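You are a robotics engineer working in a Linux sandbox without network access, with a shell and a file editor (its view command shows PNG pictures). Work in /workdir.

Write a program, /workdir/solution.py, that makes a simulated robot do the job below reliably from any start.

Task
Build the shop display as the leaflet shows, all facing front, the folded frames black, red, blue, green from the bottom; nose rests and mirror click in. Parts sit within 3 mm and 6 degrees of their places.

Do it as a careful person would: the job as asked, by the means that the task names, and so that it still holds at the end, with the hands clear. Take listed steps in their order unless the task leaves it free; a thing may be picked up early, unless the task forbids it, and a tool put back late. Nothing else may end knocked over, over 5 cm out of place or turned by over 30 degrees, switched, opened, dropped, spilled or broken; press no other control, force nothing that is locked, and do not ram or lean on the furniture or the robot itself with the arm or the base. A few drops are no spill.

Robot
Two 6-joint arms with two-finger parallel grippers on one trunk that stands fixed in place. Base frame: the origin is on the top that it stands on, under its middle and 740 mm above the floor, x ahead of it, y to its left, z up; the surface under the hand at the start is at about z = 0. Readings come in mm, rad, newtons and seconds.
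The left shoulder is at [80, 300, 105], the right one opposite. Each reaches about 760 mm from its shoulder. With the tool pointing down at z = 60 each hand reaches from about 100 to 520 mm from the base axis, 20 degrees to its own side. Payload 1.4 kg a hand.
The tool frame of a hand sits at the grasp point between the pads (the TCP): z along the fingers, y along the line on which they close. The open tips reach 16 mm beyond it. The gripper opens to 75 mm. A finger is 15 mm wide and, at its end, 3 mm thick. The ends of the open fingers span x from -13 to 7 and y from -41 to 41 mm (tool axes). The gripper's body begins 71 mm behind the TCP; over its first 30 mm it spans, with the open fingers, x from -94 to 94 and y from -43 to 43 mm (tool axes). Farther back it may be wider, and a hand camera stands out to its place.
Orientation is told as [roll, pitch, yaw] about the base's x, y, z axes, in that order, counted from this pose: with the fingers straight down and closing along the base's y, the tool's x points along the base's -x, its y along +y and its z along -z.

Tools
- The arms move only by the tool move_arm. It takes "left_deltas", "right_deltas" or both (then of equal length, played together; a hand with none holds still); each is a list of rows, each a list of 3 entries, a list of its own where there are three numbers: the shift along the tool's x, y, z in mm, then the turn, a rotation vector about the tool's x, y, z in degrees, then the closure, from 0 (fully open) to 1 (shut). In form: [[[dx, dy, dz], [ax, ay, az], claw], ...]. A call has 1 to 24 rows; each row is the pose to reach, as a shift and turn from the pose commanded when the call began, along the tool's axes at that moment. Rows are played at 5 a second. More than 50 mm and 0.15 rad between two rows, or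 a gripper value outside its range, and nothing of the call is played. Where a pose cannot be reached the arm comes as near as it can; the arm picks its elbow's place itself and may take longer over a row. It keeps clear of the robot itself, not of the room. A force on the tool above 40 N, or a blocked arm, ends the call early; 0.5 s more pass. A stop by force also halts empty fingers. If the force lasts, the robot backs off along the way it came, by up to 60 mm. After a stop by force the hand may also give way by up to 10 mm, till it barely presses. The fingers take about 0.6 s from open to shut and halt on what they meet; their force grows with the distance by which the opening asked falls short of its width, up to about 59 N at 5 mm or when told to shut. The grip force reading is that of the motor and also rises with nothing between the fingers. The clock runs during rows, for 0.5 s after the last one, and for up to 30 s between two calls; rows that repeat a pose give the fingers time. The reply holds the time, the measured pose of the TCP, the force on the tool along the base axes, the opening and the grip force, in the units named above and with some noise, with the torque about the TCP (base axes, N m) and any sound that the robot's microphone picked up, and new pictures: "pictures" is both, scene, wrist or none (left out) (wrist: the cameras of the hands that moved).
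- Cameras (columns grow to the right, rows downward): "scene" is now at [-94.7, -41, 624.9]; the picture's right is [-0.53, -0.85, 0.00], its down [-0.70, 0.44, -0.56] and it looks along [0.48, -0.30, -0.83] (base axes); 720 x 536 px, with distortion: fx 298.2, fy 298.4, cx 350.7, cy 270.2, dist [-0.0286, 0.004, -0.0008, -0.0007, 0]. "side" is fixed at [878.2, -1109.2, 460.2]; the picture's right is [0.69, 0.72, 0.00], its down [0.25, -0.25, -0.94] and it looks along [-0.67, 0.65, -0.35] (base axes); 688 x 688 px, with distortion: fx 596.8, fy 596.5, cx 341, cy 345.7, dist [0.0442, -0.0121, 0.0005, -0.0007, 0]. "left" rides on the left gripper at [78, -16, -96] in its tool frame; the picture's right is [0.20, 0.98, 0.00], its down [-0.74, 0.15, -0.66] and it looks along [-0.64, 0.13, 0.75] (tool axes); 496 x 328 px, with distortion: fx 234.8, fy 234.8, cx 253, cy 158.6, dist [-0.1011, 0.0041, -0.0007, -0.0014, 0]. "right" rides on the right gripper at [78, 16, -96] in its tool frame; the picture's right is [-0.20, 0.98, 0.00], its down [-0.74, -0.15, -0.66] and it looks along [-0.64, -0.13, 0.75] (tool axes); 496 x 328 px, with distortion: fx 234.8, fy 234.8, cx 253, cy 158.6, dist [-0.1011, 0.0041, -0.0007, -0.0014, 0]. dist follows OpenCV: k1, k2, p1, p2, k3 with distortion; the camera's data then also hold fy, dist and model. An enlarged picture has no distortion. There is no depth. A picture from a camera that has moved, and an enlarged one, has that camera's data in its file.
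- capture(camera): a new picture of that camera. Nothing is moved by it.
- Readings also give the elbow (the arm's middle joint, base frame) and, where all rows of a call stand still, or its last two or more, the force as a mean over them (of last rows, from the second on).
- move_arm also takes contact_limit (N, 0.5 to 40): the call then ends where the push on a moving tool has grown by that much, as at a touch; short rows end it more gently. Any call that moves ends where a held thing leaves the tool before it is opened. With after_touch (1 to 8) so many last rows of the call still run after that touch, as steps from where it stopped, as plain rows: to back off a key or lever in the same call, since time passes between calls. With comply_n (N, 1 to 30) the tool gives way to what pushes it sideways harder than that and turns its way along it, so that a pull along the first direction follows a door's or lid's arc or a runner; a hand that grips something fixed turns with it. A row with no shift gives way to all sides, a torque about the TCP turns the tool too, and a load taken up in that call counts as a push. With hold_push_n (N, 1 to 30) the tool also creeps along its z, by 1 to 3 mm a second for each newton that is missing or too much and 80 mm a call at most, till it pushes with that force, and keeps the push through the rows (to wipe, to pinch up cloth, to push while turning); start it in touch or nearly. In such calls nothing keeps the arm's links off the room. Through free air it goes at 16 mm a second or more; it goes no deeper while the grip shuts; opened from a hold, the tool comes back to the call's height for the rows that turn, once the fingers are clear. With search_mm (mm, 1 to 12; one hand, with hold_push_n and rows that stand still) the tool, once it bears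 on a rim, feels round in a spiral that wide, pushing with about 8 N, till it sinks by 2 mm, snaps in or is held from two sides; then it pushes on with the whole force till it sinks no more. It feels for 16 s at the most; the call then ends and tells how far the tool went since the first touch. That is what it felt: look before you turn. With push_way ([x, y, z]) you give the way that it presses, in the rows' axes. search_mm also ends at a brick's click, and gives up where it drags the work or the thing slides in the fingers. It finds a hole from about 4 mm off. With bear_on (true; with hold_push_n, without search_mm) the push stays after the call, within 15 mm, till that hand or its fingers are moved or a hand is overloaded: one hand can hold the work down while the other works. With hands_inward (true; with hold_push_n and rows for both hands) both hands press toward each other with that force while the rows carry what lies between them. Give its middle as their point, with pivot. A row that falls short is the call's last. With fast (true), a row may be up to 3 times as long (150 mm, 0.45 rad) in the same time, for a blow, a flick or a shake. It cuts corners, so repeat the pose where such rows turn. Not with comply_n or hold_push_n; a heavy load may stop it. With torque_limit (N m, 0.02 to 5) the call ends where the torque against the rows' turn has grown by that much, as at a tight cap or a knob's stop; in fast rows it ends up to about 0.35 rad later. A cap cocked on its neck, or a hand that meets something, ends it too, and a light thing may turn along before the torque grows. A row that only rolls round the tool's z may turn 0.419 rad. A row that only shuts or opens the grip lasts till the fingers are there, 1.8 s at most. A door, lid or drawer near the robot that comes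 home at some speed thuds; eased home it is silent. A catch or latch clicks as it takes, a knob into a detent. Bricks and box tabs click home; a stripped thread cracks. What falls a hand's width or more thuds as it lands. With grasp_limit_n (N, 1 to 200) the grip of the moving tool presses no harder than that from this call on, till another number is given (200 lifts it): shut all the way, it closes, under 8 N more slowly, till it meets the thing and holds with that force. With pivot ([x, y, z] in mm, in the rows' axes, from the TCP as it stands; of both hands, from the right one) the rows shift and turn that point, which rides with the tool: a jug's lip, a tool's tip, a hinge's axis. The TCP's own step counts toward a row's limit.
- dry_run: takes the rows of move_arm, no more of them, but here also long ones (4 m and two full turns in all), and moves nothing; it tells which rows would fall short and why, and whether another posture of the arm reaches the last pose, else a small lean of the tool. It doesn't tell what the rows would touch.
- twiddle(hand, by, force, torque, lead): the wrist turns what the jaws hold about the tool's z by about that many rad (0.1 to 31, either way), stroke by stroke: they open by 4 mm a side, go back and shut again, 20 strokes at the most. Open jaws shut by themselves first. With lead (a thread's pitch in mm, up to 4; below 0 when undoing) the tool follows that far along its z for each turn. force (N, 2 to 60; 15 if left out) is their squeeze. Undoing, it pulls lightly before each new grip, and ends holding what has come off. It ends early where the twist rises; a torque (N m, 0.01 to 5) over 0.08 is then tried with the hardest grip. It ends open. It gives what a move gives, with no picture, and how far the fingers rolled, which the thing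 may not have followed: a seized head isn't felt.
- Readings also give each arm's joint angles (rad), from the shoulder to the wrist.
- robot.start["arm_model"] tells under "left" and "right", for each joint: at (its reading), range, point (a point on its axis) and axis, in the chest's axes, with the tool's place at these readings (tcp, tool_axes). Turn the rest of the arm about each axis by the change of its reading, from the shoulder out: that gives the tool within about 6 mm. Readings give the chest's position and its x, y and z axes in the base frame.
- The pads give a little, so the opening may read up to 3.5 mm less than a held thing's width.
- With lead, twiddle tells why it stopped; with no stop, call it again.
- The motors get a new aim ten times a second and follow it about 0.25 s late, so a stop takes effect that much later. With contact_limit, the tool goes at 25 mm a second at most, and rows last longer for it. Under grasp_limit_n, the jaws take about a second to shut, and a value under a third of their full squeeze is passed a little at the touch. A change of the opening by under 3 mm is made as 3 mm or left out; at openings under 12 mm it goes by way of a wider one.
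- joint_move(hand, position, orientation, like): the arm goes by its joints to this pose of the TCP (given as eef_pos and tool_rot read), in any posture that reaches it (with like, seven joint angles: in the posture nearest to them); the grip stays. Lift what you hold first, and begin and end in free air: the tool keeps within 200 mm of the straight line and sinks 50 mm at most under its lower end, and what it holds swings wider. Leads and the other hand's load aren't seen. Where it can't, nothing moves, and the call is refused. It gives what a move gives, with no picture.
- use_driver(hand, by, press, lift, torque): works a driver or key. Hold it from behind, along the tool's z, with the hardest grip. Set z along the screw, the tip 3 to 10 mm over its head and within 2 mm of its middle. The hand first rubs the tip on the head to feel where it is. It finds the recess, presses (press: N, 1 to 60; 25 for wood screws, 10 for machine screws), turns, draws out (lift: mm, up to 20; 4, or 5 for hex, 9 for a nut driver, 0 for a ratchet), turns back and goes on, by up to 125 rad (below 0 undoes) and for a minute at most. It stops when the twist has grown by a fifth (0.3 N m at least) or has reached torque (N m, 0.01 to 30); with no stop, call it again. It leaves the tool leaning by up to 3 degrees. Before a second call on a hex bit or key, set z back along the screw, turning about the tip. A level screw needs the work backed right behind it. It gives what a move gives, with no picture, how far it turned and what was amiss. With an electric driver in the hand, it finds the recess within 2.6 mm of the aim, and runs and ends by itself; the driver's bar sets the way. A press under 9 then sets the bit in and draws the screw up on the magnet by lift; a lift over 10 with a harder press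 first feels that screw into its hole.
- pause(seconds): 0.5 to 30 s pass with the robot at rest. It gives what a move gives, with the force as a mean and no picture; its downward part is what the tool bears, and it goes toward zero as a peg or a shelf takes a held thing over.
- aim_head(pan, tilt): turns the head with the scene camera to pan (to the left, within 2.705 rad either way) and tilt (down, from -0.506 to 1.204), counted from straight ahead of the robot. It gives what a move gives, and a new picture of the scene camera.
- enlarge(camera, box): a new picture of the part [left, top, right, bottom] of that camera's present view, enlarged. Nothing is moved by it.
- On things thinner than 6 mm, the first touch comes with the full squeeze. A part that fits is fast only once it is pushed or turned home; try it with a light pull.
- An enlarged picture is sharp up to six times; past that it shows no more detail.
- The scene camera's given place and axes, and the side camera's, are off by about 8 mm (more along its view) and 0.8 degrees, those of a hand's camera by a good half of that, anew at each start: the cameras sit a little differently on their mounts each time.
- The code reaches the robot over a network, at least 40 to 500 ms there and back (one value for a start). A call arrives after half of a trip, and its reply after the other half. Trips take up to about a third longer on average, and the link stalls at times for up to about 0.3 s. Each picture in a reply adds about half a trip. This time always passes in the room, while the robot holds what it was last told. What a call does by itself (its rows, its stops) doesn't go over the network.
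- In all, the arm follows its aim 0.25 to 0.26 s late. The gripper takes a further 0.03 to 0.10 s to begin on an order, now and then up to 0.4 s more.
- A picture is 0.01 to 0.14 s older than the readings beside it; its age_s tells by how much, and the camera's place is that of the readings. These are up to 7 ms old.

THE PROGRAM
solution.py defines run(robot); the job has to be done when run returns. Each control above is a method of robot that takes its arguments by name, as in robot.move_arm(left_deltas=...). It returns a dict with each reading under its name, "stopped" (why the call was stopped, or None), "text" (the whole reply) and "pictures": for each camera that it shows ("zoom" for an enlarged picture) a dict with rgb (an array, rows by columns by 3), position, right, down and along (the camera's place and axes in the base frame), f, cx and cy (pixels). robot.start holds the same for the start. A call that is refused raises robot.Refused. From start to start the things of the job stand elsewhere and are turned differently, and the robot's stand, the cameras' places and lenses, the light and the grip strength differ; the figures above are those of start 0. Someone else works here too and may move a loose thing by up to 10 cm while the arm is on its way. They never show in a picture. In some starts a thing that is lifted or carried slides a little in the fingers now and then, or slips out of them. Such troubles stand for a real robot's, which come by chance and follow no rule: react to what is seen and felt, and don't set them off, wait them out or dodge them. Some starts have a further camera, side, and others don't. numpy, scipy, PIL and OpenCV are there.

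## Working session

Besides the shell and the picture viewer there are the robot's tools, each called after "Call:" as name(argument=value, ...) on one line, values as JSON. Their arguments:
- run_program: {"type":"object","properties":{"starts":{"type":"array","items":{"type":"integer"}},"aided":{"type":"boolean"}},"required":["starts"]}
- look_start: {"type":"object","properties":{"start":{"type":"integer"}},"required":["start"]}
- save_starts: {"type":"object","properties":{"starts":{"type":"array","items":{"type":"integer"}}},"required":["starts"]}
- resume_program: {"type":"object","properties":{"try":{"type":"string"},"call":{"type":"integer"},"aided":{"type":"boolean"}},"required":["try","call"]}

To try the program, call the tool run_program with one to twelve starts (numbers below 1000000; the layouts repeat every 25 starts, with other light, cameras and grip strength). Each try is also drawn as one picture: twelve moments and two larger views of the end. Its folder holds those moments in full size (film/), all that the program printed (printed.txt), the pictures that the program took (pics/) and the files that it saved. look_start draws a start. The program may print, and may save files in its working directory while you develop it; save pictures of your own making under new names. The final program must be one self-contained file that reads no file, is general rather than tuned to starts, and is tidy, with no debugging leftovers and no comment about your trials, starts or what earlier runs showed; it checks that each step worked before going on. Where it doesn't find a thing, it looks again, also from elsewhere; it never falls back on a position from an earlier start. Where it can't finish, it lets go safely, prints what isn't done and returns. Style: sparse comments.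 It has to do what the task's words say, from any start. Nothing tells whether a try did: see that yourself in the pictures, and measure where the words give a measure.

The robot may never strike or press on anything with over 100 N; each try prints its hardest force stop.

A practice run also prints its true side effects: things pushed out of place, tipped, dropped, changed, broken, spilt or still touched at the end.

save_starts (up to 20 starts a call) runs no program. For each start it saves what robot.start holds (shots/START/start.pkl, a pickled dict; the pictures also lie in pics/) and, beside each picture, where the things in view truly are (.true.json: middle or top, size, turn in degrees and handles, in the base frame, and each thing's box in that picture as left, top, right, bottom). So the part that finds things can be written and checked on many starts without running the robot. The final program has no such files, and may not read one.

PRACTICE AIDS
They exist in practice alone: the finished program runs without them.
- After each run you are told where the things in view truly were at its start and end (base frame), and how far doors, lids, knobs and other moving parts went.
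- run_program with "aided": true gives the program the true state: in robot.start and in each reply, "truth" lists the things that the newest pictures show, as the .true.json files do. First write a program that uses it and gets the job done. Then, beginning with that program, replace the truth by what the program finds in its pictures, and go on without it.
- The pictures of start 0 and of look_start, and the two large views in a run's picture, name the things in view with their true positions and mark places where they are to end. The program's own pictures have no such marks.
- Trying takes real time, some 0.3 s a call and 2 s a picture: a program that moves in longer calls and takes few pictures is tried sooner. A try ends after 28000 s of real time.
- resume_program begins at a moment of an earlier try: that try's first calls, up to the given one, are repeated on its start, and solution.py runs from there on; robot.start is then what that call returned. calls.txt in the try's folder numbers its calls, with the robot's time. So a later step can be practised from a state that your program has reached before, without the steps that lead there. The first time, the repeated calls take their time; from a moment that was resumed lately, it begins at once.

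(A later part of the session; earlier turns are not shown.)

```bash
cd /workdir; cat src/b_vision.py
```

```text
# ---------------------------------------------------------------- solids and scenes

class Paint:
    """Rough colour of a material on level and on upright faces."""

    def __init__(self, top, side, creases=True, edges=True):
        self.top, self.side = np.array(top, float), np.array(side, float)
        self.creases, self.edges = creases, edges


BENCH = Paint((55, 130, 95), (55, 130, 95))
WHITE = Paint((220, 218, 210), (135, 135, 125))
WALNUT = Paint((110, 72, 52), (35, 22, 15))
BEECH = Paint((220, 170, 90), (150, 103, 40))
BRASS = Paint((195, 150, 45), (160, 120, 35), creases=False)
FINGER = Paint((48, 48, 48), (42, 42, 42), creases=False)
UNKNOWN = Paint((0, 0, 0), (0, 0, 0), edges=False)


class Solid:
    """Convex body between two outlines with equally many corners."""

    def __init__(self, a, b, paint):
        a, b = np.array(a, float), np.array(b, float)
        n = len(a)
        a1, b1 = np.roll(a, -1, 0), np.roll(b, -1, 0)
        normals = np.vstack([np.cross(b1 - a, b - a1), np.cross(a - a[0], a1 - a[0]).sum(0),
                             np.cross(b - b[0], b1 - b[0]).sum(0)])
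        normals /= np.linalg.norm(normals, axis=1, keepdims=True)
        on = np.vstack([(a + b + a1 + b1) / 4, a.mean(0), b.mean(0)])
        self.corners = np.vstack([a, b])
        self.centre = self.corners.mean(0)
        normals *= np.sign(((on - self.centre) * normals).sum(1))[:, None]
        self.normals, self.offsets = normals, (normals * on).sum(1)
        self.radius = np.linalg.norm(self.corners - self.centre, axis=1).max()
        i = np.arange(n)
        self.edges = np.concatenate([np.stack(e, 1) for e in ((a, a1), (b, b1), (a, b))])
        self.sides = np.concatenate([np.c_[i, i * 0 + n], np.c_[i, i * 0 + n + 1], np.c_[i, i - 1] % n])
        self.paint = paint


def block(x0, x1, y0, y1, z0, z1, paint, inset0=0.0, inset1=0.0):
    def ring(z, d):
        return [(x0 + d, y0 + d, z), (x1 - d, y0 + d, z), (x1 - d, y1 - d, z), (x0 + d, y1 - d, z)]
    return Solid(ring(z0, inset0), ring(z1, inset1), paint)


def prism(outline, axis, lo, hi, paint):
    return Solid(np.insert(np.array(outline, float), axis, lo, 1), np.insert(np.array(outline, float), axis, hi, 1), paint)


def rod(p, q, radius, paint, n=12, up=(0.3, 0.5, 0.8)):
    """Prism from p to q; radius may be a pair (across, along up)."""
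    p, q = np.array(p, float), np.array(q, float)
    u = unit(np.cross(q - p, up))
    v = unit(np.cross(u, q - p))
    a = (np.arange(n) + 0.5) * 2 * math.pi / n
    ru, rv = np.broadcast_to(radius, 2) / math.cos(math.pi / n)
    ring = np.outer(np.cos(a) * ru, u) + np.outer(np.sin(a) * rv, v)
    return Solid(p + ring, q + ring, paint)


def tube(points, radius, paint, up=(1, 0, 0), closed=False):
    """Six-sided bar through the points; radius is a pair (across, along up)."""
    points = np.array(points, float)
    ends = np.pad(points, ((1, 1), (0, 0)), 'wrap' if closed else 'edge')
    a, rings = np.arange(6) * math.pi / 3, []
    for p, along in zip(points, ends[2:] - ends[:-2]):
        u = unit(np.cross(along, up))
        rings.append(p + np.outer(np.sin(a) * radius[0] / 0.866, u) + np.outer(np.cos(a) * radius[1], unit(np.cross(u, along))))
    return [Solid(a, b, paint) for a, b in zip(rings, rings[1:] + rings[:closed])]


def pierced(x0, x1, y0, y1, z0, z1, holes, paint):
    """Slab with holes (x0, x1, y0, y1) whose spans along y do not overlap unless they are equal."""
    solids, y = [], y0
    for span in sorted({h[2:] for h in holes}):
        solids.append(block(x0, x1, y, span[0], z0, z1, paint))
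        x = x0
        for h in sorted(h for h in holes if h[2:] == span):
            solids.append(block(x, h[0], *span, z0, z1, paint))
            x = h[1]
        solids.append(block(x, x1, *span, z0, z1, paint))
        y = span[1]
    return solids + [block(x0, x1, y, y1, z0, z1, paint)]


class Shape:
    """Union of convex solids, packed for ray casting; a simpler hull may stand in for it in collision checks."""

    def __init__(self, solids, hull=None):
        self.hull = Shape(hull) if hull else self
        most = max(len(s.normals) for s in solids)
        fill = [np.minimum(np.arange(most), len(s.normals) - 1) for s in solids]
        self.normals = np.array([s.normals[i] for s, i in zip(solids, fill)])
        self.offsets = np.array([s.offsets[i] for s, i in zip(solids, fill)])
        self.centres = np.array([s.centre for s in solids])
        self.radii = np.array([s.radius for s in solids])
        self.top = np.array([s.paint.top for s in solids])
        self.side = np.array([s.paint.side for s in solids])
        self.creases = np.array([s.paint.creases for s in solids])
        self.known = np.array([s.paint.edges for s in solids])
        self.edges = np.concatenate([s.edges for s in solids])
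        self.edge_normals = np.concatenate([s.normals[s.sides] for s in solids])
        self.edge_known = np.concatenate([np.full(len(s.edges), s.paint.edges) for s in solids])
        self.corners = np.concatenate([s.corners for s in solids])
        self.low, self.high = self.corners.min(0), self.corners.max(0)
        self.middle, self.radius = (self.low + self.high) / 2, np.linalg.norm(self.high - self.low) / 2
        points = np.concatenate([np.linspace(a, b, int(np.linalg.norm(b - a) / 6) + 2) for a, b in self.edges])
        self.points = points[np.unique(np.round(points / 2), axis=0, return_index=True)[1]]

    def cast(self, origin, rays):
        """Distance, solid and face normal of the first hit of each unit ray."""
        depth, solid, normal = np.full(len(rays), np.inf), np.zeros(len(rays), int), np.zeros((len(rays), 3))
        with np.errstate(divide='ignore', invalid='ignore'):
            a, b = (self.low - origin) / rays, (self.high - origin) / rays
            near = np.flatnonzero(np.maximum(np.minimum(a, b).max(1), 0) <= np.maximum(a, b).min(1))
            if not len(near):
                return depth, solid, normal
            to = self.centres - origin
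            along = rays[near] @ to.T
            i, s = np.nonzero(((to ** 2).sum(1) - along ** 2 < self.radii ** 2) & (along > -self.radii))
            i = near[i]
            slope = np.einsum('pmk,pk->pm', self.normals[s], rays[i])
            t = (self.offsets - self.normals @ origin)[s] / slope
        enter = np.where(slope < 0, t, -np.inf)
        face = enter.argmax(1)
        first = enter[np.arange(len(i)), face]
        hit = np.flatnonzero((first > 1) & (first <= np.where(slope >= 0, t, np.inf).min(1)))
        hit = hit[np.argsort(-first[hit])]
        depth[i[hit]], solid[i[hit]], normal[i[hit]] = first[hit], s[hit], self.normals[s[hit], face[hit]]
        return depth, solid, normal

    def clearance(self, points, most):
        """Lower bound of the least distance from the points to the shape, negative inside."""
        points = points[((points > self.low - most) & (points < self.high + most)).all(1)]
        planes = points @ self.normals.reshape(-1, 3).T - self.offsets.ravel()
        return planes.reshape(len(points), *self.offsets.shape).max(2).min(initial=most)


def distance(these, those, most):
    """Least distance, up to most, between two lists of (shape, pose); the bench counts among those."""
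    least = min([most] + [(a.hull.corners @ A[2, :3]).min() + A[2, 3] for a, A in these])
    middles = [np.array([apply(T, s.middle) for s, T in group]).reshape(-1, 3) for group in (these, those)]
    radii = [np.array([s.radius for s, _ in group]) for group in (these, those)]
    near = np.linalg.norm(middles[0][:, None] - middles[1], axis=2) < radii[0][:, None] + radii[1] + most
    for i, j in zip(*np.nonzero(near)):
        a, b, T = these[i][0].hull, those[j][0].hull, inv(those[j][1]) @ these[i][1]
        corners = apply(T, a.corners)
        if (corners.min(0) < b.high + least).all() and (corners.max(0) > b.low - least).all():
            least = min(least, b.clearance(apply(T, a.points), most), a.clearance(apply(inv(T), b.points), most))
        if least <= 0:
            break
    return least


def spread(shift, turn):
    """Covariance of a pose from its deviations in mm and degrees."""
    return np.diag(np.r_[np.broadcast_to(shift, 3), np.radians(np.broadcast_to(turn, 3))] ** 2)


def step_of(A, B):
    """Shift and turn from pose A to pose B in A's axes."""
    D = inv(A) @ B
    return np.r_[D[:3, 3], rotvec(D[:3, :3])]


def moved(T, d):
    return T @ pose(d[:3], rot(d[3:]))


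class Node:
    """A rigid thing with a pose relative to its parent."""

    def __init__(self, name, shape=None, T=None, parent=None):
        self.name, self.shape = name, shape
        self.T, self.parent = np.eye(4) if T is None else T, parent

    def world(self):
        return self.T if self.parent is None else self.parent.world() @ self.T

    def line(self):
        return [self] + (self.parent.line() if self.parent else [])

    def attach(self, parent):
        W = self.world()
        self.parent, self.T = parent, W if parent is None else inv(parent.world()) @ W

    def placed(self):
        return self.shape, self.world()

    def sensitivity(self):
        return np.eye(6)

    def correct(self, step):
        self.T = moved(self.T, step)


def trace(bodies, origin, rays):
    """What each ray meets first: distance, body (-1 for the bench), expected colour, and what is known of it."""
    with np.errstate(divide='ignore'):
        depth = np.where(rays[:, 2] < 0, -origin[2] / rays[:, 2], 1e4) + 3
    which, colour = np.full(len(rays), -1), np.tile(BENCH.top, (len(rays), 1))
    known, creases = np.ones(len(rays), bool), np.ones(len(rays), bool)
    for k, body in enumerate(bodies):
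        W, shape = body.world(), body.shape
        d, solid, normal = shape.cast(apply(inv(W), origin), rays @ W[:3, :3])
        i = np.flatnonzero(d < depth)
        s = solid[i]
        lit = np.clip(normal[i] @ W[2, :3], -0.3, 1)[:, None]
        depth[i], which[i], known[i], creases[i] = d[i], k, shape.known[s], shape.creases[s]
        colour[i] = shape.side[s] + lit * (shape.top[s] - shape.side[s])
    return depth, which, colour, known, creases


# ---------------------------------------------------------------- pictures and pose fitting

def camera_pose(picture):
    return pose(picture['position'], ortho(np.array([picture['right'], picture['down'], picture['along']]).T))


class View:
    """A picture together with the node of the camera that took it."""

    def __init__(self, picture, camera):
        self.camera = camera
        self.rgb = picture['rgb']
        self.smooth = cv2.GaussianBlur(self.rgb.astype(np.float32), (0, 0), 0.8)
        self.size = np.array(self.rgb.shape[1::-1])
        self.f = np.array([picture['f'], picture.get('fy', picture['f'])])
        self.centre = np.array([picture['cx'], picture['cy']]) - PIXEL_MIDDLE
        self.dist = np.array(picture.get('dist', np.zeros(5)), float)

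    def project(self, points):
        """Pixel positions and depths of points in the base frame."""
        p = apply(inv(self.camera.world()), points)
        z = np.maximum(p[..., 2], 1.0)
        x, y = p[..., 0] / z, p[..., 1] / z
        k1, k2, p1, p2, _ = self.dist
        r2 = np.minimum(x * x + y * y, 3.5)
        s = 1 + k1 * r2 + k2 * r2 * r2
        uv = np.stack([x * s + 2 * p1 * x * y + p2 * (r2 + 2 * x * x), y * s + p1 * (r2 + 2 * y * y) + 2 * p2 * x * y], -1)
        return uv * self.f + self.centre, p[..., 2]

    def rays(self, uv):
        goal = (uv - self.centre) / self.f
        p = goal.copy()
        k1, k2, p1, p2, _ = self.dist
        for _ in range(12 if self.dist.any() else 0):
            x, y = p.T
            r2 = np.minimum(x * x + y * y, 3.5)
            drift = np.c_[2 * p1 * x * y + p2 * (r2 + 2 * x * x), p1 * (r2 + 2 * y * y) + 2 * p2 * x * y]
            p = (goal - drift) / (1 + k1 * r2 + k2 * r2 * r2)[:, None]
        d = np.c_[p, np.ones(len(p))] @ self.camera.world()[:3, :3].T
        return d / np.linalg.norm(d, axis=1, keepdims=True)

    def inside(self, points, margin=3):
        uv, z = self.project(points)
        return (z > 15) & (uv > margin).all(-1) & (uv < self.size - 1 - margin).all(-1)

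    def read(self, uv, image=None):
        uv = uv.astype(np.float32)
        return cv2.remap(self.smooth if image is None else image, uv[..., 0], uv[..., 1], cv2.INTER_LINEAR,
                         borderMode=cv2.BORDER_REPLICATE)


PIXEL_MIDDLE = 0.5
PLAIN = 0.85


def tone(rgb):
    return np.log(rgb + 30.0)


def hue(tones):
    """What a shadow leaves of a tone."""
    return tones - tones.mean(-1, keepdims=True)


def agreement(seen, expected):
    """From 0 to 1, how well each row of seen changes of tone matches its expected one."""
    size = np.linalg.norm(expected, axis=1, keepdims=True) + 1e-6
    part = np.einsum('nsc,nc->ns', seen, expected) / size
    return np.clip((part - 0.04) / (0.35 * size), 0, 1) * np.clip(part / (np.linalg.norm(seen, axis=2) + 1e-6), 0, 1) ** 3


class Marks:
    """Points on the edges of one body that a view should show, with the colours expected beside them."""

    def __init__(self, view, body, bodies, spacing):
        self.view, self.body = view, body
        W, shape, eye = body.world(), body.shape, view.camera.world()[:3, 3]
        facing = np.einsum('ejk,ek->ej', shape.edge_normals, apply(inv(W), eye) - shape.edges.mean(1))
        edge = np.flatnonzero((facing.max(1) > 0) & shape.edge_known)
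        ends, z = view.project(apply(W, shape.edges[edge]))
        length = np.linalg.norm(ends[:, 1] - ends[:, 0], axis=1)
        count = np.where((z.max(1) > 15) & (length > 2.5), np.clip(np.round(length / spacing), 1, 250), 0).astype(int)
        share = (np.arange(count.sum()) - np.repeat(np.cumsum(count) - count, count) + 0.5) / np.repeat(count, count)
        self.edge, self.share = np.repeat(edge, count), share
        self.keep(view.inside(apply(W, self.local())))
        points = apply(W, self.local())
        along = np.diff(shape.edges[self.edge], axis=1)[:, 0] @ W[:3, :3].T
        self.uv, z = view.project(points)
        tangent = view.project(points + 0.1 * along / np.linalg.norm(along, axis=1, keepdims=True))[0] - self.uv
        self.normal = tangent[:, ::-1] * [1, -1] / np.maximum(np.linalg.norm(tangent, axis=1, keepdims=True), 1e-9)
        self.scale = z / view.f[0]
        n = len(points)
        rays = view.rays(np.concatenate([self.uv + k * self.normal for k in (-0.02, 0.02, -2, 2, -5, 5)]))
        depth, which, colour, known, creases = (v.reshape(6, n, *v.shape[1:]) for v in trace(bodies, eye, rays))
        own = which == bodies.index(body)
        touches = own[:2] & (np.abs(depth[:2] - np.linalg.norm(points - eye, axis=1)) < 0.6)
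        sheer = np.linalg.norm(tone(colour[1]) - tone(colour[0]), axis=1)
        self.contrast = tone(colour[3]) - tone(colour[2])
        self.change = colour[3] - colour[2]
        steady = np.linalg.norm(tone(colour[2:4]) - tone(colour[:2]), axis=2).max(0) < 0.5 * sheer
        soft = own[:2].all(0) & ~creases[:2].any(0)
        self.keep(touches.any(0) & (sheer > 0.22) & steady & known.all(0) & ~soft)

    def keep(self, mask):
        for name in ('edge', 'share', 'uv', 'normal', 'scale', 'contrast', 'change'):
            if hasattr(self, name):
                setattr(self, name, getattr(self, name)[mask])

    def local(self, shape=None):
        ends = (shape or self.body.shape).edges[self.edge]
        return ends[:, 0] + self.share[:, None] * (ends[:, 1] - ends[:, 0])

    def offsets(self, shape=None):
        """How far each mark has moved across its edge since it was laid, in pixels."""
        return ((self.view.project(apply(self.body.world(), self.local(shape)))[0] - self.uv) * self.normal).sum(1)

    def jacobian(self, free):
        points = apply(self.body.world(), self.local())
        uv = self.view.project(points)[0]
        g = np.stack([((self.view.project(points + 0.01 * e)[0] - uv) * self.normal).sum(1) / 0.01 for e in np.eye(3)], 1)
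        self.pull = (g * self.scale[:, None] @ self.body.world()[:3, :3]) ** 2
        J = np.zeros((len(points), 6 * len(free)))
        for k, node in enumerate(free):
            sign = (node in self.body.line()) - (node in self.view.camera.line())
            if sign:
                W = node.world()
                J[:, 6 * k:6 * k + 6] = sign * np.c_[g @ W[:3, :3], np.cross(points - W[:3, 3], g) @ W[:3, :3]]
        return J

    def scan(self, reach):
        """How well the picture bears out each mark at every offset, and the best-placed offset near each."""
        s = np.arange(-reach - 2, reach + 3)
        line = self.uv[:, None] + s[None, :, None] * self.normal[:, None]
        tangent = (self.normal[:, ::-1] * [1, -1])[:, None]
        profile = sum(self.view.read(line + k * tangent) for k in (-1.5, 0, 1.5)) / 3
        seen = tone(profile[:, 4:]) - tone(profile[:, :-4])
        quality, change = agreement(seen, self.contrast), profile[:, 2:] - profile[:, :-2]
        by_hue = agreement(hue(seen), hue(self.contrast)) * (np.linalg.norm(hue(self.contrast), axis=1, keepdims=True) > 0.4)
        quality = np.maximum(quality, 0.8 * by_hue)
        slope = np.linalg.norm(change, axis=2)
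        before, here, after = slope[:, :-2], slope[:, 1:-1], slope[:, 2:]
        peak = (here >= before) & (here > after) & (here > 0) & ((line[:, 2:-2] > 1) & (line[:, 2:-2] < self.view.size - 2)).all(2)
        fine = np.clip(0.5 * (before - after) / np.minimum(before - 2 * here + after, -1e-6), -0.5, 0.5)
        return quality * peak, s[2:-2] + fine * peak


class Fit:
    """Moves the free nodes, within their joint uncertainty, till the edges of the shown bodies match the views."""

    def __init__(self, views, bodies, shown, free, cov):
        self.views, self.bodies, self.shown, self.free = views, bodies, shown, free
        self.start = [node.T.copy() for node in free]
        self.before, self.cov, self.prior = cov, cov, np.linalg.inv(cov)
        self.marks, self.support, self.score = [], {}, 0.0

    def drift(self):
        return np.concatenate([step_of(T, node.T) for T, node in zip(self.start, self.free)])

    def shift(self, x):
        for k, node in enumerate(self.free):
            node.T = moved(node.T, x[6 * k:6 * k + 6])

    def undo(self):
        for T, node in zip(self.start, self.free):
            node.T = T.copy()

    def lay(self, shown, spacing):
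        marks = (Marks(v, b, self.bodies, spacing) for v in self.views for b in shown
                 if v.inside(apply(b.world(), b.shape.hull.points)).any())
        self.marks = [m for m in marks if len(m.edge)]
        return sum(len(m.edge) for m in self.marks) > 5

    def search(self, shown, tries=1200):
        """Stochastic search of the uncertainty that is left for the poses that most edges bear out."""
        if not self.lay(shown, 9):
            return
        rng = np.random.default_rng(len(self.marks))
        root = np.linalg.cholesky((self.cov + self.cov.T) / 2)
        J = np.vstack([m.jacobian(self.free) for m in self.marks]) @ root
        width = np.linalg.norm(J, axis=1)
        reach = int(np.clip(3 * np.percentile(width, 90), 6, 90))
        quality = np.vstack([m.scan(reach)[0] for m in self.marks]).astype(np.float32)
        pick = rng.permutation(len(J))[:500]
        J, quality = J[pick], quality[pick]
        _, sizes, axes = np.linalg.svd(J, full_matrices=False)
        axes = axes[:int(np.clip((sizes > 0.6 * len(J) ** 0.5).sum(), 2, 12))]
        J = J @ axes.T
        size, best, blur = 1.0, np.zeros((1, len(axes))), max(np.median(width) / 4, 1.2)
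        while True:
            field = quality.copy()
            for k in range(1, min(int(2.5 * blur), reach) + 1):
                near = np.float32(math.exp(-0.5 * (k / blur) ** 2))
                field[:, k:] = np.maximum(field[:, k:], near * quality[:, :-k])
                field[:, :-k] = np.maximum(field[:, :-k], near * quality[:, k:])
            for _ in range(2):
                x = best[rng.integers(len(best), size=tries)] + size * rng.standard_normal((tries, len(axes)))
                x[:len(best)] = best
                at = np.clip(np.rint(x @ J.T).astype(np.int32) + reach, 0, 2 * reach)
                score = field[np.arange(len(J)), at].sum(1) - 0.5 * (x ** 2).sum(1)
                best = x[np.argsort(-score)[:tries // 40]]
                size *= 0.7
            if blur <= 1.2:
                break
            blur = max(blur * 0.6, 1.2)
        self.shift(root @ axes.T @ best[0])

    def refine(self, shown, reach):
        """Robust least squares on the nearest fitting edges; tells whether there were any."""
        self.support, self.score = {}, 0.0
        if not self.lay(shown, 7):
            return False
        quality, where = (np.vstack(v) for v in zip(*[m.scan(reach) for m in self.marks]))
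        J = np.vstack([m.jacobian(self.free) for m in self.marks])
        drift, x = self.drift(), np.zeros(J.shape[1])
        for blur in np.geomspace(reach / 2, 0.8, 9):
            miss = where - (J @ x)[:, None]
            like = quality / (1 + (miss / blur) ** 2) ** 2
            at = np.arange(len(J)), like.argmax(1)
            weight = like[at] / max(blur, 1.2) ** 2
            info = J.T @ (J * weight[:, None]) + self.prior
            x = np.linalg.solve(info, J.T @ (weight * where[at]) - self.prior @ drift)
        self.shift(x)
        self.cov = np.linalg.inv(info)
        good = (quality[at] > 0.25) & (np.abs(where[at] - J @ x) < 1.3)
        self.score = float(like[at].sum())
        for m, met in zip(self.marks, np.split(good, np.cumsum([len(m.edge) for m in self.marks]))):
            plain = np.clip(np.linalg.norm(m.contrast, axis=1) / PLAIN, 0, 1) ** 2
            m.good, counts = met, np.c_[np.ones(len(met)), m.pull] * np.maximum(met, plain)[:, None]
            self.support[m.body] = self.support.get(m.body, 0) + np.array([met @ counts, counts.sum(0)])
        return True

    def laid(self, body):
        return self.support[body][1, 0] if body in self.support else 0

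    def share(self, *bodies):
        """Share of the expected edge points of these bodies (or of all) that were found."""
        met, laid = sum((self.support.get(b, 0) for b in bodies or self.shown), np.zeros((2, 4)))[:, 0]
        return met / max(laid, 12)

    def firmness(self, body):
        """The like share among the points that pin the body along whichever of its axes is worst borne out."""
        met, laid = self.support.get(body, np.zeros((2, 4)))
        return min([self.share(body)] + list(1.25 * (met[1:] + 1.2) / (laid[1:] + 2)))


class Belief:
    """One covariance over the errors of the arms, the cameras and the things, narrowed by every fit."""

    def __init__(self):
        self.cov, self.spans = np.zeros((0, 0)), {}

    def reset(self, node, cov):
        """Forgets what was known of the node's error."""
        if node not in self.spans:
            self.spans[node] = slice(len(self.cov), len(self.cov) + len(cov))
            self.cov = np.pad(self.cov, (0, len(cov)))
        self.cov[self.spans[node]] = self.cov[:, self.spans[node]] = 0
        self.loosen(node, cov)

    def loosen(self, node, cov):
        self.cov[self.spans[node], self.spans[node]] += cov

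    def fade(self, node, keep, cov):
        """Lets the node's errors lose memory: so much of each is kept, the rest is drawn anew."""
        self.cov[self.spans[node]] *= keep[:, None]
        self.cov[:, self.spans[node]] *= keep
        self.loosen(node, cov * (1 - keep ** 2))

    def link(self, nodes):
        link = np.zeros((6 * len(nodes), len(self.cov)))
        for k, node in enumerate(nodes):
            link[6 * k:6 * k + 6, self.spans[node]] = node.sensitivity()
        return link

    def fit(self, views, bodies, shown):
        used = {node for end in shown + [v.camera for v in views] for node in end.line()}
        free = [node for node in self.spans if node in used]
        link = self.link(free)
        return Fit(views, bodies, shown, free, link @ self.cov @ link.T + np.kron(np.eye(len(free)), spread(0.12, 0.05)))

    def accept(self, fit):
        drift = fit.drift()
        fit.undo()
        gain = self.cov @ self.link(fit.free).T @ fit.prior
        self.cov -= gain @ (fit.before - fit.cov) @ gain.T
        self.cov = (self.cov + self.cov.T) / 2
        step = gain @ drift
        for node, span in self.spans.items():
            node.correct(step[span])

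    def doubt(self, body, other, point=(0, 0, 0)):
        """Standard deviations, along the base axes, of a point of the body relative to the other body."""
        p = apply(body.world(), point)
        nodes = [n for n in self.spans if (n in body.line()) != (n in other.line())]
        blocks = []
        for node in nodes:
            W = node.world()
            blocks.append(np.c_[W[:3, :3], np.cross(W[:3, :3].T, p - W[:3, 3]).T] * (1 if node in body.line() else -1))
        J = np.hstack(blocks) @ self.link(nodes)
        return np.sqrt(np.diag(J @ self.cov @ J.T))
```

```bash
cd /workdir; ls runs; ls runs/* | head -60; cat exp/lib.py; cat exp/dev.py; cat exp/tr.py; cat exp/say.sh; cat exp/sum.py
```

```text
002_start0
003_start0
004_start0
005_start0
006_start0
007_start0
007_start1
007_start11
007_start3
007_start6
007_start9
008_start0
009_start0
010_start0
011_start0
012_start0
013_start0
014_start0
015_start0
016_start0
017_start0
018_start0
019_start0
020_start0
021_start0
022_start0
023_start0
024_start0
025_start0
026_start0
027_start0
028_start26
028_start27
028_start28
028_start29
028_start30
029_start34
030_start27
030_start34
031_start27
032_start28
032_start29
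032_start52
032_start55
033_start75
033_start76
033_start77
033_start78
033_start79
033_start80
033_start81
033_start82
034_start101
034_start102
034_start103
034_start106
034_start83
034_start84
034_start85
034_start86
035_start100
036_start104
036_start105
036_start107
036_start108
036_start109
036_start110
036_start111
036_start125
036_start126
036_start127
037_start108
037_start132
037_start133
038_start12
038_start13
038_start14
038_start15
038_start16
038_start17
038_start18
038_start19
038_start20
038_start21
038_start22
038_start23
runs/002_start0:
calls.txt
film.png
frames.png
l1.png
l2.png
l3.png
l4.png
l5.png
l6.png
leaflet.png
panels.png
parts.png
printed.txt
rest.png
solution.py

runs/003_start0:
calls.txt
film.png
log.pkl
printed.txt
solution.py

runs/004_start0:
calls.txt
film.png
log.pkl
printed.txt
solution.py

runs/005_start0:
calls.txt
film.png
log.pkl
printed.txt
solution.py

runs/006_start0:
calls.txt
film.png
log.pkl
printed.txt
solution.py

runs/007_start0:
calls.txt
film.png
log.pkl
printed.txt
solution.py

runs/007_start1:
calls.txt
film.png
log.pkl
printed.txt
solution.py

runs/007_start11:
from util import *
import glob as _g
for _f in sorted(_g.glob('/workdir/src/[a-z]_*.py')): exec(compile(open(_f).read(),_f,'exec'))
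_s=open('/workdir/exp/vis.py').read(); exec(_s[_s.index('def rectify'):])
class Still:
    class Refused(Exception): pass
    def __init__(s,k): s.start=pickle.load(open(f'/workdir/shots/{k}/start.pkl','rb'))
class Rep:
    def __init__(s,L): s.start=dict(L[0]['r'],pictures={p['kind']:p for p in pics(L[:1])})
def at(rig,L,n):
    r=[e['r'] for e in L if e['n']<=n and 'right_eef_pos' in e['r']][-1]
    for a in rig.arms: a.read(r)
def why(arm,q,width,load=None,but=()):
    rig=arm.rig; names=['upper','fore','wrist','hand','f1','f2','load']
    B=[b for b in rig.bodies() if b not in but and b not in arm.links and arm.hand not in b.line()]
    O=[(b.name,b.placed()) for b in B]+[('pole',(POLE,np.eye(4))),('behind',(BEHIND,np.eye(4)))]
    out=[]
    for n,p in zip(names,arm.outline(q,width,load)):
        d0=distance([p],[],30); out.append((d0,n,'bench'))
        out+=[(d,n,m) for m,o in O for d in [distance([p],[o],30)] if d<d0]
    return 'm%.2f(J%d) '%(arm.chain.margin(q),1+np.minimum(q-arm.chain.low,arm.chain.high-q).argmin())+' '.join('%s-%s:%.1f'%(n,m,d) for d,n,m in sorted(out)[:4] if d<22)
_s=open('/workdir/exp/dev.py').read(); LOG={}
exec(_s[_s.index('class Logged'):_s.index('import json')]); exec(_s[_s.index('class Saver'):_s.index('def run(')])
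def ckpt(run,name='end'):
    return Loader(open(glob.glob(f'/workdir/runs/{run}*/{name}*.pkl')[0],'rb')).load()[0]

_logs={}
def logof(run):
    d=glob.glob(f'/workdir/runs/{run}*')[0]
    if d not in _logs: _logs.clear(); _logs[d]=load(d+'/log.pkl')
    return d,_logs[d]
def state(run,n):
    """rig, views, shown as they were before the look that ended with call n"""
    d,L=logof(run)
    rig,views,shown=Loader(open(f'{d}/state_{n:04d}.pkl','rb')).load()
    for v in views:
        v.rgb=pics([e for e in L if e['n']==v.n and e['r']['pictures']])[0]['rgb']; v.smooth=cv2.GaussianBlur(v.rgb.astype(np.float32),(0,0),0.8)
    return rig,views,shown
def states(run): return sorted(int(f[-8:-4]) for f in glob.glob(logof(run)[0]+'/state_*.pkl'))
def drawn(fit,views,h=480):
    ims=[]
    for v in views:
        im=v.rgb.copy()
        for m in fit.marks:
            if m.view is v:
                for p,g in zip(v.project(apply(m.body.world(),m.local()))[0],getattr(m,'good',[1]*len(m.edge))):
                    cv2.circle(im,tuple(np.round(p*16).astype(int).tolist()),12,(0,255,255) if g else (255,0,255),-1,cv2.LINE_AA,4)
        ims.append(cv2.resize(im,(int(im.shape[1]*h/im.shape[0]),h),interpolation=cv2.INTER_CUBIC))
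    return np.hstack(ims)
def told(fit): return ' '.join('%s:%d,%d/%d'%(b.name[:6],100*fit.firmness(b),100*fit.share(b),fit.laid(b)) for b in fit.support if fit.laid(b)>10)


import pickle, time, os, sys
np.set_printoptions(precision=2, suppress=True, linewidth=200)

class Logged:
    """Development wrapper: records calls, readings and pictures."""
    def __init__(self, robot):
        self._r = robot
        self.start = robot.start
        self.Refused = robot.Refused
        self.f = open('log.pkl', 'wb')
        self.tag = ''
        self.n = 0
        self._save('start', {}, robot.start)
    def _save(self, name, kw, r):
        d = {k: v for k, v in r.items() if k != 'pictures'}
        d['pictures'] = {c: dict(p, rgb=cv2.imencode('.png', p['rgb'])[1]) for c, p in (r.get('pictures') or {}).items()}
        if self.f.tell() > 30e6: self.f = open('log.pkl.%04d' % self.n, 'wb')
        pickle.dump(dict(n=self.n, name=name, kw=kw, r=d, tag=self.tag, t=time.time()), self.f)
        self.f.flush()
    def note(self, name, **kw):
        pickle.dump(dict(n=self.n, name=name, kw=kw, r={'pictures': {}}, tag=self.tag, t=time.time()), self.f)
        self.f.flush()
    def __getattr__(self, name):
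        fn = getattr(self._r, name)
        def call(**kw):
            r = fn(**kw)
            self.n += 1
            self._save(name, kw, r)
            return r
        return call


import json
def fmt(w):
    if isinstance(w, np.ndarray) and w.shape == (6,): return '[%.1f %.1f %.1f | %.1f %.1f %.1f]' % (*w[:3], *np.degrees(w[3:]))
    if isinstance(w, (float, np.floating)): return '%.2f' % w
    return str(w)
LOG = {}
def say(*words):
    r = LOG['robot']
    with open('say.txt', 'a') as f: f.write('%d %s\n' % (r.n, ' '.join(map(fmt, words))))
def _say(self, *w):
    if w[0] == 'trouble' and not isinstance(w[1], Trouble):
        import traceback
        say(traceback.format_exc())
    say(*w)
Job.say = _say
_learn = Rig.learn
_picture = Rig.picture
def picture(self, *a, **k):
    v = _picture(self, *a, **k)
    v.n = LOG['robot'].n if 'robot' in LOG else 0
    return v
Rig.picture = picture
_play = Arm.play
def play(self, aims, **o):
    try: _play(self, aims, **o)
    finally:
        if 'robot' in LOG: LOG['robot'].note('aims', side=self.side, aims=np.array(aims), q=self.q, sag=self.sag, drag=self.drag.copy(), by=sys._getframe(1).f_code.co_name, goal=sys._getframe(1).f_locals.get('q'))
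Arm.play = play
def learn(self, views, shown, focus=None):
    if 'robot' in LOG:
        with open('state_%04d.pkl' % LOG['robot'].n, 'wb') as f: self.focus = focus; Saver(f).dump((self, views, shown))
    t = time.process_time()
    fit = _learn(self, views, shown, focus)
    if 'robot' in LOG:
        say('  look %.1fs' % (time.process_time() - t), ' '.join('%s:%d/%d' % (b.name[:6], 100 * fit.firmness(b), fit.laid(b)) for b in fit.support if fit.laid(b) > 10))
        ims = []
        for v in views:
            im = v.rgb.copy()
            for m in fit.marks:
                if m.view is v:
                    for p, g in zip(v.project(apply(m.body.world(), m.local()))[0], getattr(m, 'good', [1] * len(m.edge))):
                        cv2.circle(im, tuple(np.round(p * 16).astype(int).tolist()), 12, (0, 255, 255) if g else (255, 0, 255), -1, cv2.LINE_AA, 4)
            ims.append(cv2.resize(im, (int(im.shape[1] * 480 / im.shape[0]), 480), interpolation=cv2.INTER_CUBIC))
        cv2.imwrite('look_%04d.jpg' % LOG['robot'].n, np.hstack(ims)[:, :, ::-1])
    return fit
Rig.learn = learn

class Saver(pickle.Pickler):
    def persistent_id(self, o):
        if isinstance(o, type) and globals().get(o.__name__) is o: return 'class', o.__name__
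        if isinstance(o, Logged): return 'robot', ''
        if isinstance(o, Fit): return 'big', ''
        if isinstance(o, np.ndarray) and o.ndim == 3 and o.shape[0] > 200 and o.shape[1] > 200 and o.shape[2] == 3: return 'big', ''
        if isinstance(o, Shape):
            for k, s in SHAPES.items():
                if s is o: return 'shape', k
class Loader(pickle.Unpickler):
    def persistent_load(self, p):
        return {'class': lambda: globals()[p[1]], 'robot': lambda: LOG.get('robot'), 'shape': lambda: SHAPES[p[1]], 'big': lambda: None}[p[0]]()

def run(robot):
    import traceback
    cfg = json.load(open('/workdir/dev.json'))
    robot = LOG['robot'] = Logged(robot)
    if cfg.get('from') and robot.start.get('clock', 1) > 0:
        job, first, robot.n = Loader(open(cfg['from'], 'rb')).load()
        if cfg.get('patch'): exec(cfg['patch'])
    else:
        job, first = Job(robot), 0
    try:
        for k, step in list(enumerate(job.steps()))[first:cfg.get('stop', 99)] + [(None, None)]:
            k = cfg.get('stop', 99) if k is None else k
            with open('ckpt_%02d_call%d.pkl' % (k, robot.n), 'wb') as f: Saver(f).dump((job, k, robot.n))
            if step is None: break
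            say('==', k, *step)
            exec(cfg.get('hooks', {}).get(str(k), ''))
            if not job.attempt(*step):
                say('note', 'GAVE UP'); print('gave up'); break
        if cfg.get('stop', 99) == 99: job.finish()
    except Exception:
        say(traceback.format_exc())
        print('failed')
    with open('end.pkl', 'wb') as f: Saver(f).dump((job, None, robot.n))
"""tr.py RUN a b name: calls with stops, sounds and changes in the true place of the named things"""
from util import *
import sys
L=load(glob.glob(f'/workdir/runs/{sys.argv[1]}*/log.pkl')[0])
a,b=int(sys.argv[2]),int(sys.argv[3]); names=sys.argv[4].split(','); side=sys.argv[5] if len(sys.argv)>5 else 'right'
seen=set(); by={e['n']:e['kw']['by'] for e in L if e['name']=='aims'}
for e in L:
    if e['name']=='aims': continue
    r=e['r']; t=r.get('truth') or []; t=t['things'] if isinstance(t,dict) else t
    now={(x['name'].split()[-2 if 'frame' in x['name'] else -1],tuple(int(v) for v in x.get('centre',x.get('top'))),int(x.get('yaw',0))-90) for x in t if any(n in x['name'] for n in names)}
    new=now-seen; seen|=now
    if a<=e['n']<=b and (new or r.get('stopped') or r.get('heard') or (len(sys.argv)>6 and side+'_eef_pos' in r)):
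        print(e['n'],by.get(e['n'],e['name'])[:6],'t%.1f'%r.get('clock',0),*(([int(v) for v in r[side+'_eef_pos']],r[side+'_opening']) if side+'_eef_pos' in r else ()),*new,(r.get('stopped') or '')[:60],r.get('heard') or '')
#!/bin/bash
# say.sh RUN [from] : compact log; looks show only the least firm bodies
python - "$@" <<'P'
import sys,glob,re
d=glob.glob('/workdir/runs/%s*'%sys.argv[1])[0]; a=int(sys.argv[2]) if len(sys.argv)>2 else 0; b=int(sys.argv[3]) if len(sys.argv)>3 else 9999
cur=''; n=0
for l in open(d+'/say.txt'):
    w=l.split()
    if w and w[0].isdigit(): n=int(w[0])
    if not a<=n<=b: continue
    if len(w)>2 and w[1] in('plan','grasp'): cur=w[2][:6]
    if len(w)>1 and w[1]=='look':
        it=re.findall(r'(\w+) ?:(\d+)/(\d+)',l)
        print(n,'  look',' '.join('%s:%s/%s'%i for i in it if int(i[1])<50 or (i[0]==cur and cur not in('shelf','rest','panel'))))
    else: print(l.rstrip()[:200])
P
import sys,glob,re
for pat in sys.argv[1:]:
  for d in sorted(glob.glob('/workdir/runs/%s*'%pat)):
    print('##',d.split('/')[-1]); out=''; L=open(d+'/say.txt').read().split('\n')
    for i,l in enumerate(L):
        w=l.split()
        if len(w)<2: continue
        nums=[float(x) for x in re.findall(r'-?\d+\.\d*',l)]
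        if w[1]=='==': out+=('\n' if len(out.split('\n')[-1])>150 else ' ')+'[%s %s]'%(w[0],''.join(w[3:]).replace('install','')[:10])
        elif w[1]=='hover': out+='h'
        elif w[1]=='relay': out+=' R'
        elif w[1]=='lost': out+='?'
        elif w[1]=='haul': out+='D'
        elif w[1]=='press': out+='p'
        elif w[1]=='held' and (max(map(abs,nums[:3]))>3.5 or max(map(abs,nums[3:]))>3.5): out+=' held'+l[l.index('['):]
        elif w[1]=='seated':
            out+='S' if 'snap' in l else 's'
            if max(map(abs,nums[:3]))>1.6 or max(map(abs,nums[3:6]))>2.5 or nums[6]<0.45: out+=l[l.index('['):].replace(' ',',').replace(',|,','|')
            h=' '.join(w[11:]).replace('snap','')
            if h: out+='<'+h+'>'
        elif w[1]=='inspected': out+=' '.join(w[3:])
        elif w[1]=='trouble': out+=' !%s %s! '%(w[0],' '.join(w[2:])[:70])
        elif w[1]=='note': out+=' {%s %s} '%(w[0],' '.join(w[2:])[:90])
        elif w[1]=='Traceback':
            j=i+1
            while L[j].startswith(' '): j+=1
            out+='\n  FAIL %s '%w[0]+'>'.join(re.findall(r', in (\w+)','\n'.join(L[i:j]))[1:])+': '+L[j][:150].replace('<run_path>.','')
    print(out)
```

```bash
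cd /workdir; python exp/sum.py 038; exp/say.sh 038_start18 780 1010
```

```text
## 038_start12
 [0 expectstri] [0 calibrate] [18 panel0]hs [60 panel1]hDDDDDDs [122 shelf0]hs [170 shelf1]hs [206 shelf2]hs [242 shelf3]hs [280 rest0]hpppS [331 rest1]hppS
[377 rest2]hpppppS [427 rest3]hppppS [474 expectblac] [474 plate0] {508 found 1 black [ 228.13 -717.59 -0. ] 6.93}  {509 found 1 red [ 427.4 -667.3 -0.01] 5.88}  {510 found 1 blue [ 180.66 -709.86 0. ] -8.80}  {524 found 2 green [ 286.05 -734.47 0. ] 14.03} hs
[568 stage0] [568 stage1] Rhs [610 stage2] [610 stage3] [610 header0]hhs [690 mirror0]hppppS [734 frame0]hs [782 frame1]hhs [834 frame2]hs [879 frame3]hs
[927 review]True 0.62 0.42True 0.38 0.40True 0.58 0.15True 0.84 0.34True 0.74 0.59
## 038_start13
 [0 expectstri] [0 calibrate] [18 panel0]hs [53 panel1]hs [95 shelf0]hs [135 shelf1]hs [171 shelf2]hs [209 shelf3]hs [245 rest0]hpppS [291 rest1]hpppS [335 rest2]hpppS
[380 rest3]hppppS [426 expectblac] [426 plate0] {460 found 1 black [ 303.78 -689.27 0.02] -9.24}  {462 found 1 red [ 426.86 -728.21 -0.01] 8.52}  {463 found 1 blue [ 204.87 -710.4 -0.01] -14.35}  {464 found 1 green [ 361.11 -678.54 -0.01] -10.79} hs
[509 stage0] [509 stage1] Rhs [546 stage2] [546 stage3] Rhs [585 header0]hhs [665 mirror0]hpppS [714 frame0]hs [758 frame1]hs [800 frame2]hs [846 frame3]hs
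[887 review]True 0.44 0.48True 0.79 0.47True 0.60 0.33True 0.81 0.45True 0.89 0.56
## 038_start14
 [0 expectstri] [0 calibrate] [18 panel0]hs [55 panel1]hDDDDDDDs [122 shelf0]hs [161 shelf1]hs [198 shelf2]hs [232 shelf3]hs [274 rest0]hpppS [324 rest1]hppS
[368 rest2]hpppppS [421 rest3]hppS [471 expectblac] [471 plate0] {507 found 1 black [ 264.08 -691.57 0.01] -0.43}  {508 found 1 red [ 443.72 -659.55 -0.01] 2.08}  {509 found 1 blue [ 156.46 -713.21 -0. ] -6.34}  {510 found 1 green [ 328.58 -664.38 0.02] 8.05} hs
[557 stage0] [557 stage1] Rhs [600 stage2] [600 stage3] [600 header0]hhs [683 mirror0]hppppS [726 frame0]hs [771 frame1]hs [816 frame2]hs [860 frame3]hs
[907 review]True 0.65 0.35True 0.51 0.16True 0.90 0.21True 1.23 0.62True 1.07 0.38
## 038_start15
 [0 expectstri] [0 calibrate] [18 panel0]hs [65 panel1]hDDDDDDs [131 shelf0] !140 the shelf is not where it was seen!  {145 found 0 shelf [411.86 -94.79 0.44] -2.86} hs
[189 shelf1]hs [228 shelf2]hs [265 shelf3]hs [299 rest0]hpppS [340 rest1]hpppS [380 rest2]hppS [426 rest3]hpppS [482 expectblac] [482 plate0] {517 found 1 black [ 279.87 -694.42 0.01] 4.81}  {519 found 1 red [ 418.39 -731.88 -0. ] 29.91}  {520 found 1 blue [ 208.85 -722.33 0. ] -5.01}  {522 found 1 green [ 327.12 -676.25 0.02] 5.88} hs
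[572 stage0] [572 stage1] [572 stage2] [572 stage3] [572 header0]hhhs [666 mirror0]hpppS [713 frame0]hhhs [776 frame1]hs [821 frame2]hs [865 frame3]hs [912 review]True 0.39 0.46True 1.15 0.24True 0.68 0.25True 0.97 0.65True 0.88 0.54
## 038_start16
 [0 expectstri] [0 calibrate] [18 panel0]hs [58 panel1]hhDDDDDs [124 shelf0]hs [164 shelf1]hs [203 shelf2]hs [239 shelf3]hs [276 rest0]hpppppS [322 rest1]hppppS
[370 rest2]hppS [419 rest3]hpppS [465 expectblac] [465 plate0] {499 found 1 black [ 296.82 -695.03 0. ] 2.85}  {506 found 1 blue [ 214.04 -700.28 -0.01] -25.98}  {511 found 1 green [ 378.78 -700.83 -0. ] 8.73}  {519 found 2 red [ 442.77 -725.87 -0.01] -1.93} hs
[567 stage0] [567 stage1] Rh !616 the red is not where it was put!  {634 found 1 red [ 212.68 -130.62 -0.38] 89.90}  [639 stage2] [639 stage3] Rhs [680 header0]hhs
[757 mirror0]hhpppS [810 frame0]hs [856 frame1]hs [904 frame2]hs [950 frame3]hs [995 review]True 0.48 0.45True 0.62 0.21True 0.80 0.25True 0.68 0.22True 1.21 0.54
## 038_start17
 [0 expectstri] [0 calibrate] [18 panel0]hs [58 panel1]hDDDDDs [114 shelf0]hs [161 shelf1]hs [201 shelf2]hs [240 shelf3]hs [281 rest0]hppS [328 rest1]hppppS
[370 rest2]hppS [421 rest3]hppppps {471 tamp} ppp [492 expectblac] [492 plate0] {532 found 1 red [ 432.78 -663.26 -0.01] 8.92}  {533 found 1 blue [ 240.86 -684.75 -0. ] 12.68}  {534 found 1 green [ 342.96 -673.25 0.01] -26.60}  {542 found 2 black [ 177.17 -679.67 -0. ] 9.88} hs
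[589 stage0] [589 stage1] [589 stage2] [589 stage3] Rhs [628 header0]hhs [704 mirror0]hpppS [754 frame0]hs [798 frame1] held[6.2 -0.8 -0.1 | 0.1 -1.5 6.6]hhhhhhhh??h !1092 the red does not go in! ?hs[-12.1,6.7,0.6|0.3,-0.2,-5.3],1.00,hs
[1167 frame2]hs [1211 frame3]hs [1259 review]True 0.86 0.37True 0.28 0.17True 0.81 0.62True 0.95 0.55True 0.67 0.51
## 038_start18
 [0 expectstri] [0 calibrate] [18 panel0]hs [64 panel1]hDDDDDs [121 shelf0] !130 the shelf is not where it was seen!  {148 found 1 shelf [408.75 -90.34 0.81] -2.65} hs
[198 shelf1]hs [238 shelf2]hs [279 shelf3]hs [317 rest0]hpppS [365 rest1]hppS [410 rest2]hpppS [468 rest3]hpppps {522 tamp} ppppppppp {550 tamp} ppppppppp {580 tamp} pppp
[600 expectblac] [600 plate0] {634 found 1 black [ 328.28 -697.81 0.01] 8.82}  {635 found 1 red [ 456.38 -706.58 -0. ] 3.71}  {636 found 1 blue [ 225.64 -726.73 0. ] -11.85}  {637 found 1 green [ 403.46 -703.92 -0. ] 10.37} hs
[687 stage0] [687 stage1] Rhs [728 stage2] [728 stage3] Rhs [766 header0]hhhhhhs [999 mirror0]hppS [1050 frame0]hs [1101 frame1]hhs [1157 frame2]hhs [1208 frame3]hs
[1255 review]True 1.50 1.95True 0.37 0.37True 0.73 0.40True 0.66 0.64True 1.04 0.43
## 038_start19
 [0 expectstri] [0 calibrate] [18 panel0]hs [63 panel1]hDDDDDDs [124 shelf0]hs [165 shelf1]hs [199 shelf2]hs [234 shelf3]hs [271 rest0]hppS [329 rest1]hppS
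[370 rest2]hpppppS [416 rest3]hpppS [458 expectblac] [458 plate0] {493 found 1 black [ 257.25 -687.91 0. ] -1.61}  {495 found 1 red [ 430.89 -722.18 -0.01] -8.88}  {496 found 1 blue [ 205.04 -727.08 0.01] 17.77}  {497 found 1 green [ 360.84 -676.69 -0. ] -0.39} hs
[546 stage0] [546 stage1] Rhs [596 stage2] [596 stage3] [596 header0]hhhhhs [701 mirror0]hppppS [740 frame0]hs [792 frame1]hs [839 frame2]hs [884 frame3]hs
[927 review]True 0.90 0.39True 1.02 0.36True 0.78 0.40True 0.77 0.42True 1.07 0.90
## 038_start20
 [0 expectstri] [0 calibrate] [18 panel0]hs [64 panel1]hhhs [133 shelf0]hs [171 shelf1]hs [217 shelf2]hs [257 shelf3]hs [298 rest0]hppppS [346 rest1]hppppS
[392 rest2]hppppS [437 rest3]hppppps {496 tamp} pppp [519 expectblac] [519 plate0] {553 found 1 black [ 305.32 -674.17 0.01] -5.82}  {554 found 1 red [ 397.61 -740.27 -0.02] 12.70}  {574 found 2 blue [ 228.8 -734.32 -0.01] 2.50}  {575 found 2 green [ 348.78 -691.06 0. ] -1.45} hs
[624 stage0] [624 stage1] [624 stage2] [624 stage3] [624 header0] held[-0.9 -5.1 -5.0 | -2.7 -0.2 0.2]hhs [692 mirror0]hpppS [756 frame0]hs [810 frame1]hs
[860 frame2]hs [904 frame3]hs [959 review]True 0.46 0.48True 0.33 0.32True 0.97 0.17True 0.58 0.30True 0.58 0.45
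## 038_start21
 [0 expectstri] [0 calibrate] [18 panel0] !37 the right arm was stopped: stopped in row 13 (right hand): the held th!  !147 could not find: panel!  !243 could not find: panel!  {243 GAVE UP} 
## 038_start22
 [0 expectstri] [0 calibrate] [18 panel0]hs [55 panel1]hs [88 shelf0]hs [127 shelf1]hs [164 shelf2] Rhs !216 the shelf is not where it was seen!  {225 found 0 shelf [181.67 -74.63 0.61] -0.14}  !229 no room for the right arm where it is to go!  !230 no room for the right arm where it is to go!  !231 no room for the right arm where it is to go!  !232 no room for the right arm where it is to go!  !233 no room for the right arm where it is to go!  !234 no room for the right arm where it is to go!  {234 GAVE UP} 
## 038_start23
 [0 expectstri] [0 calibrate] [18 panel0]hs [59 panel1]hDDDDDDs [123 shelf0]hs [163 shelf1]hs [210 shelf2]hs [259 shelf3]hs [295 rest0]hppS [343 rest1]hppppS
[396 rest2]hpppppS [454 rest3]hhpppS [517 expectblac] [517 plate0] {551 found 1 black [ 303.39 -725.41 0. ] -16.87}  {552 found 1 red [ 449.98 -700.99 -0.01] -11.91}  {553 found 1 blue [ 214.69 -668.74 0.01] 9.86}  {554 found 1 green [ 366.52 -670.74 0. ] -9.98} hs
[605 stage0] [605 stage1] Rh !655 the red is not where it was put!  {673 found 1 red [ 212.56 -113.86 -0.18] 89.57}  [678 stage2] [678 stage3] Rhs [721 header0]hhs
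[803 mirror0]hpppS [838 frame0]hs [884 frame1]hs [932 frame2]hs [973 frame3]hhs [1032 review]True 0.37 0.44True 0.80 0.30True 1.22 0.51True 0.50 0.48True 0.74 0.44
780 closed 3.20
784   look 
784 held [-0.0 0.5 0.4 | 0.3 -0.0 0.1]
793   look shelf:48/12
797   look 
799 grasp header [-0.6 0.2 -0.1 | 0.2 -0.3 0.1]
800 closed 3.20
810   look header:74/135
823   look header:73/97
831   look header:79/142
840 hover 0 [0. 0.] [-0.1 4.6 0.2 | 1.5 0.2 -3.4] [0.51 0.47 0.71]
843 dipped [3.44 0.62 0.07] [-0.9  2.7 -0.3]
853   look header:75/138
864   look header:78/139
873   look header:77/141
882 hover 0 [0. 0.] [-0.4 4.0 -0.4 | 1.1 -0.0 -2.9] [0.48 0.46 0.64]
884 dipped [ 2.81  0.26 -1.85] [-0.9  3.4 -1.1]
888   look header:87/148
897 hover 0 [0. 0.] [-1.1 4.0 -0.5 | 1.0 -0.2 -1.9] [0.5  0.51 0.7 ]
900 dipped [ 2.07 -0.39  1.3 ] [-0.9  2.2  0. ]
914   look header:80/124
923 hover 0 [0. 0.] [-4.0 6.3 1.3 | 1.7 -1.3 -3.7] [0.48 0.47 0.68]
926 dipped [ 1.94 -9.97  9.67] [-3.4  6.   0.9]
940   look panel:47/69 header:81/132
952   look header:79/131
964   look header:80/131
973 hover 0 [0. 0.] [-0.0 2.8 -0.5 | 0.9 -0.3 -2.0] [0.49 0.48 0.65]
976 dipped [-0.17 -2.2   3.66] [-2.8  4.7  1.2]
983   look header:85/125
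992 hover 0 [0. 0.] [1.9 2.8 -0.6 | 1.1 0.6 -2.0] [0.44 0.44 0.62]
993 dipped [-0.1   1.3   2.01] [-2.5  4.1 -0.4]
999   look header:88/164
999 seated header [-0.7 1.3 0.6 | -0.1 2.0 -0.1] 1.00
999 == 19 install mirror 0
999 plan mirror 7.00 [140.47  95.74  13.55]
1004   look mirror:69/154
1008   look mirror:69/158
```

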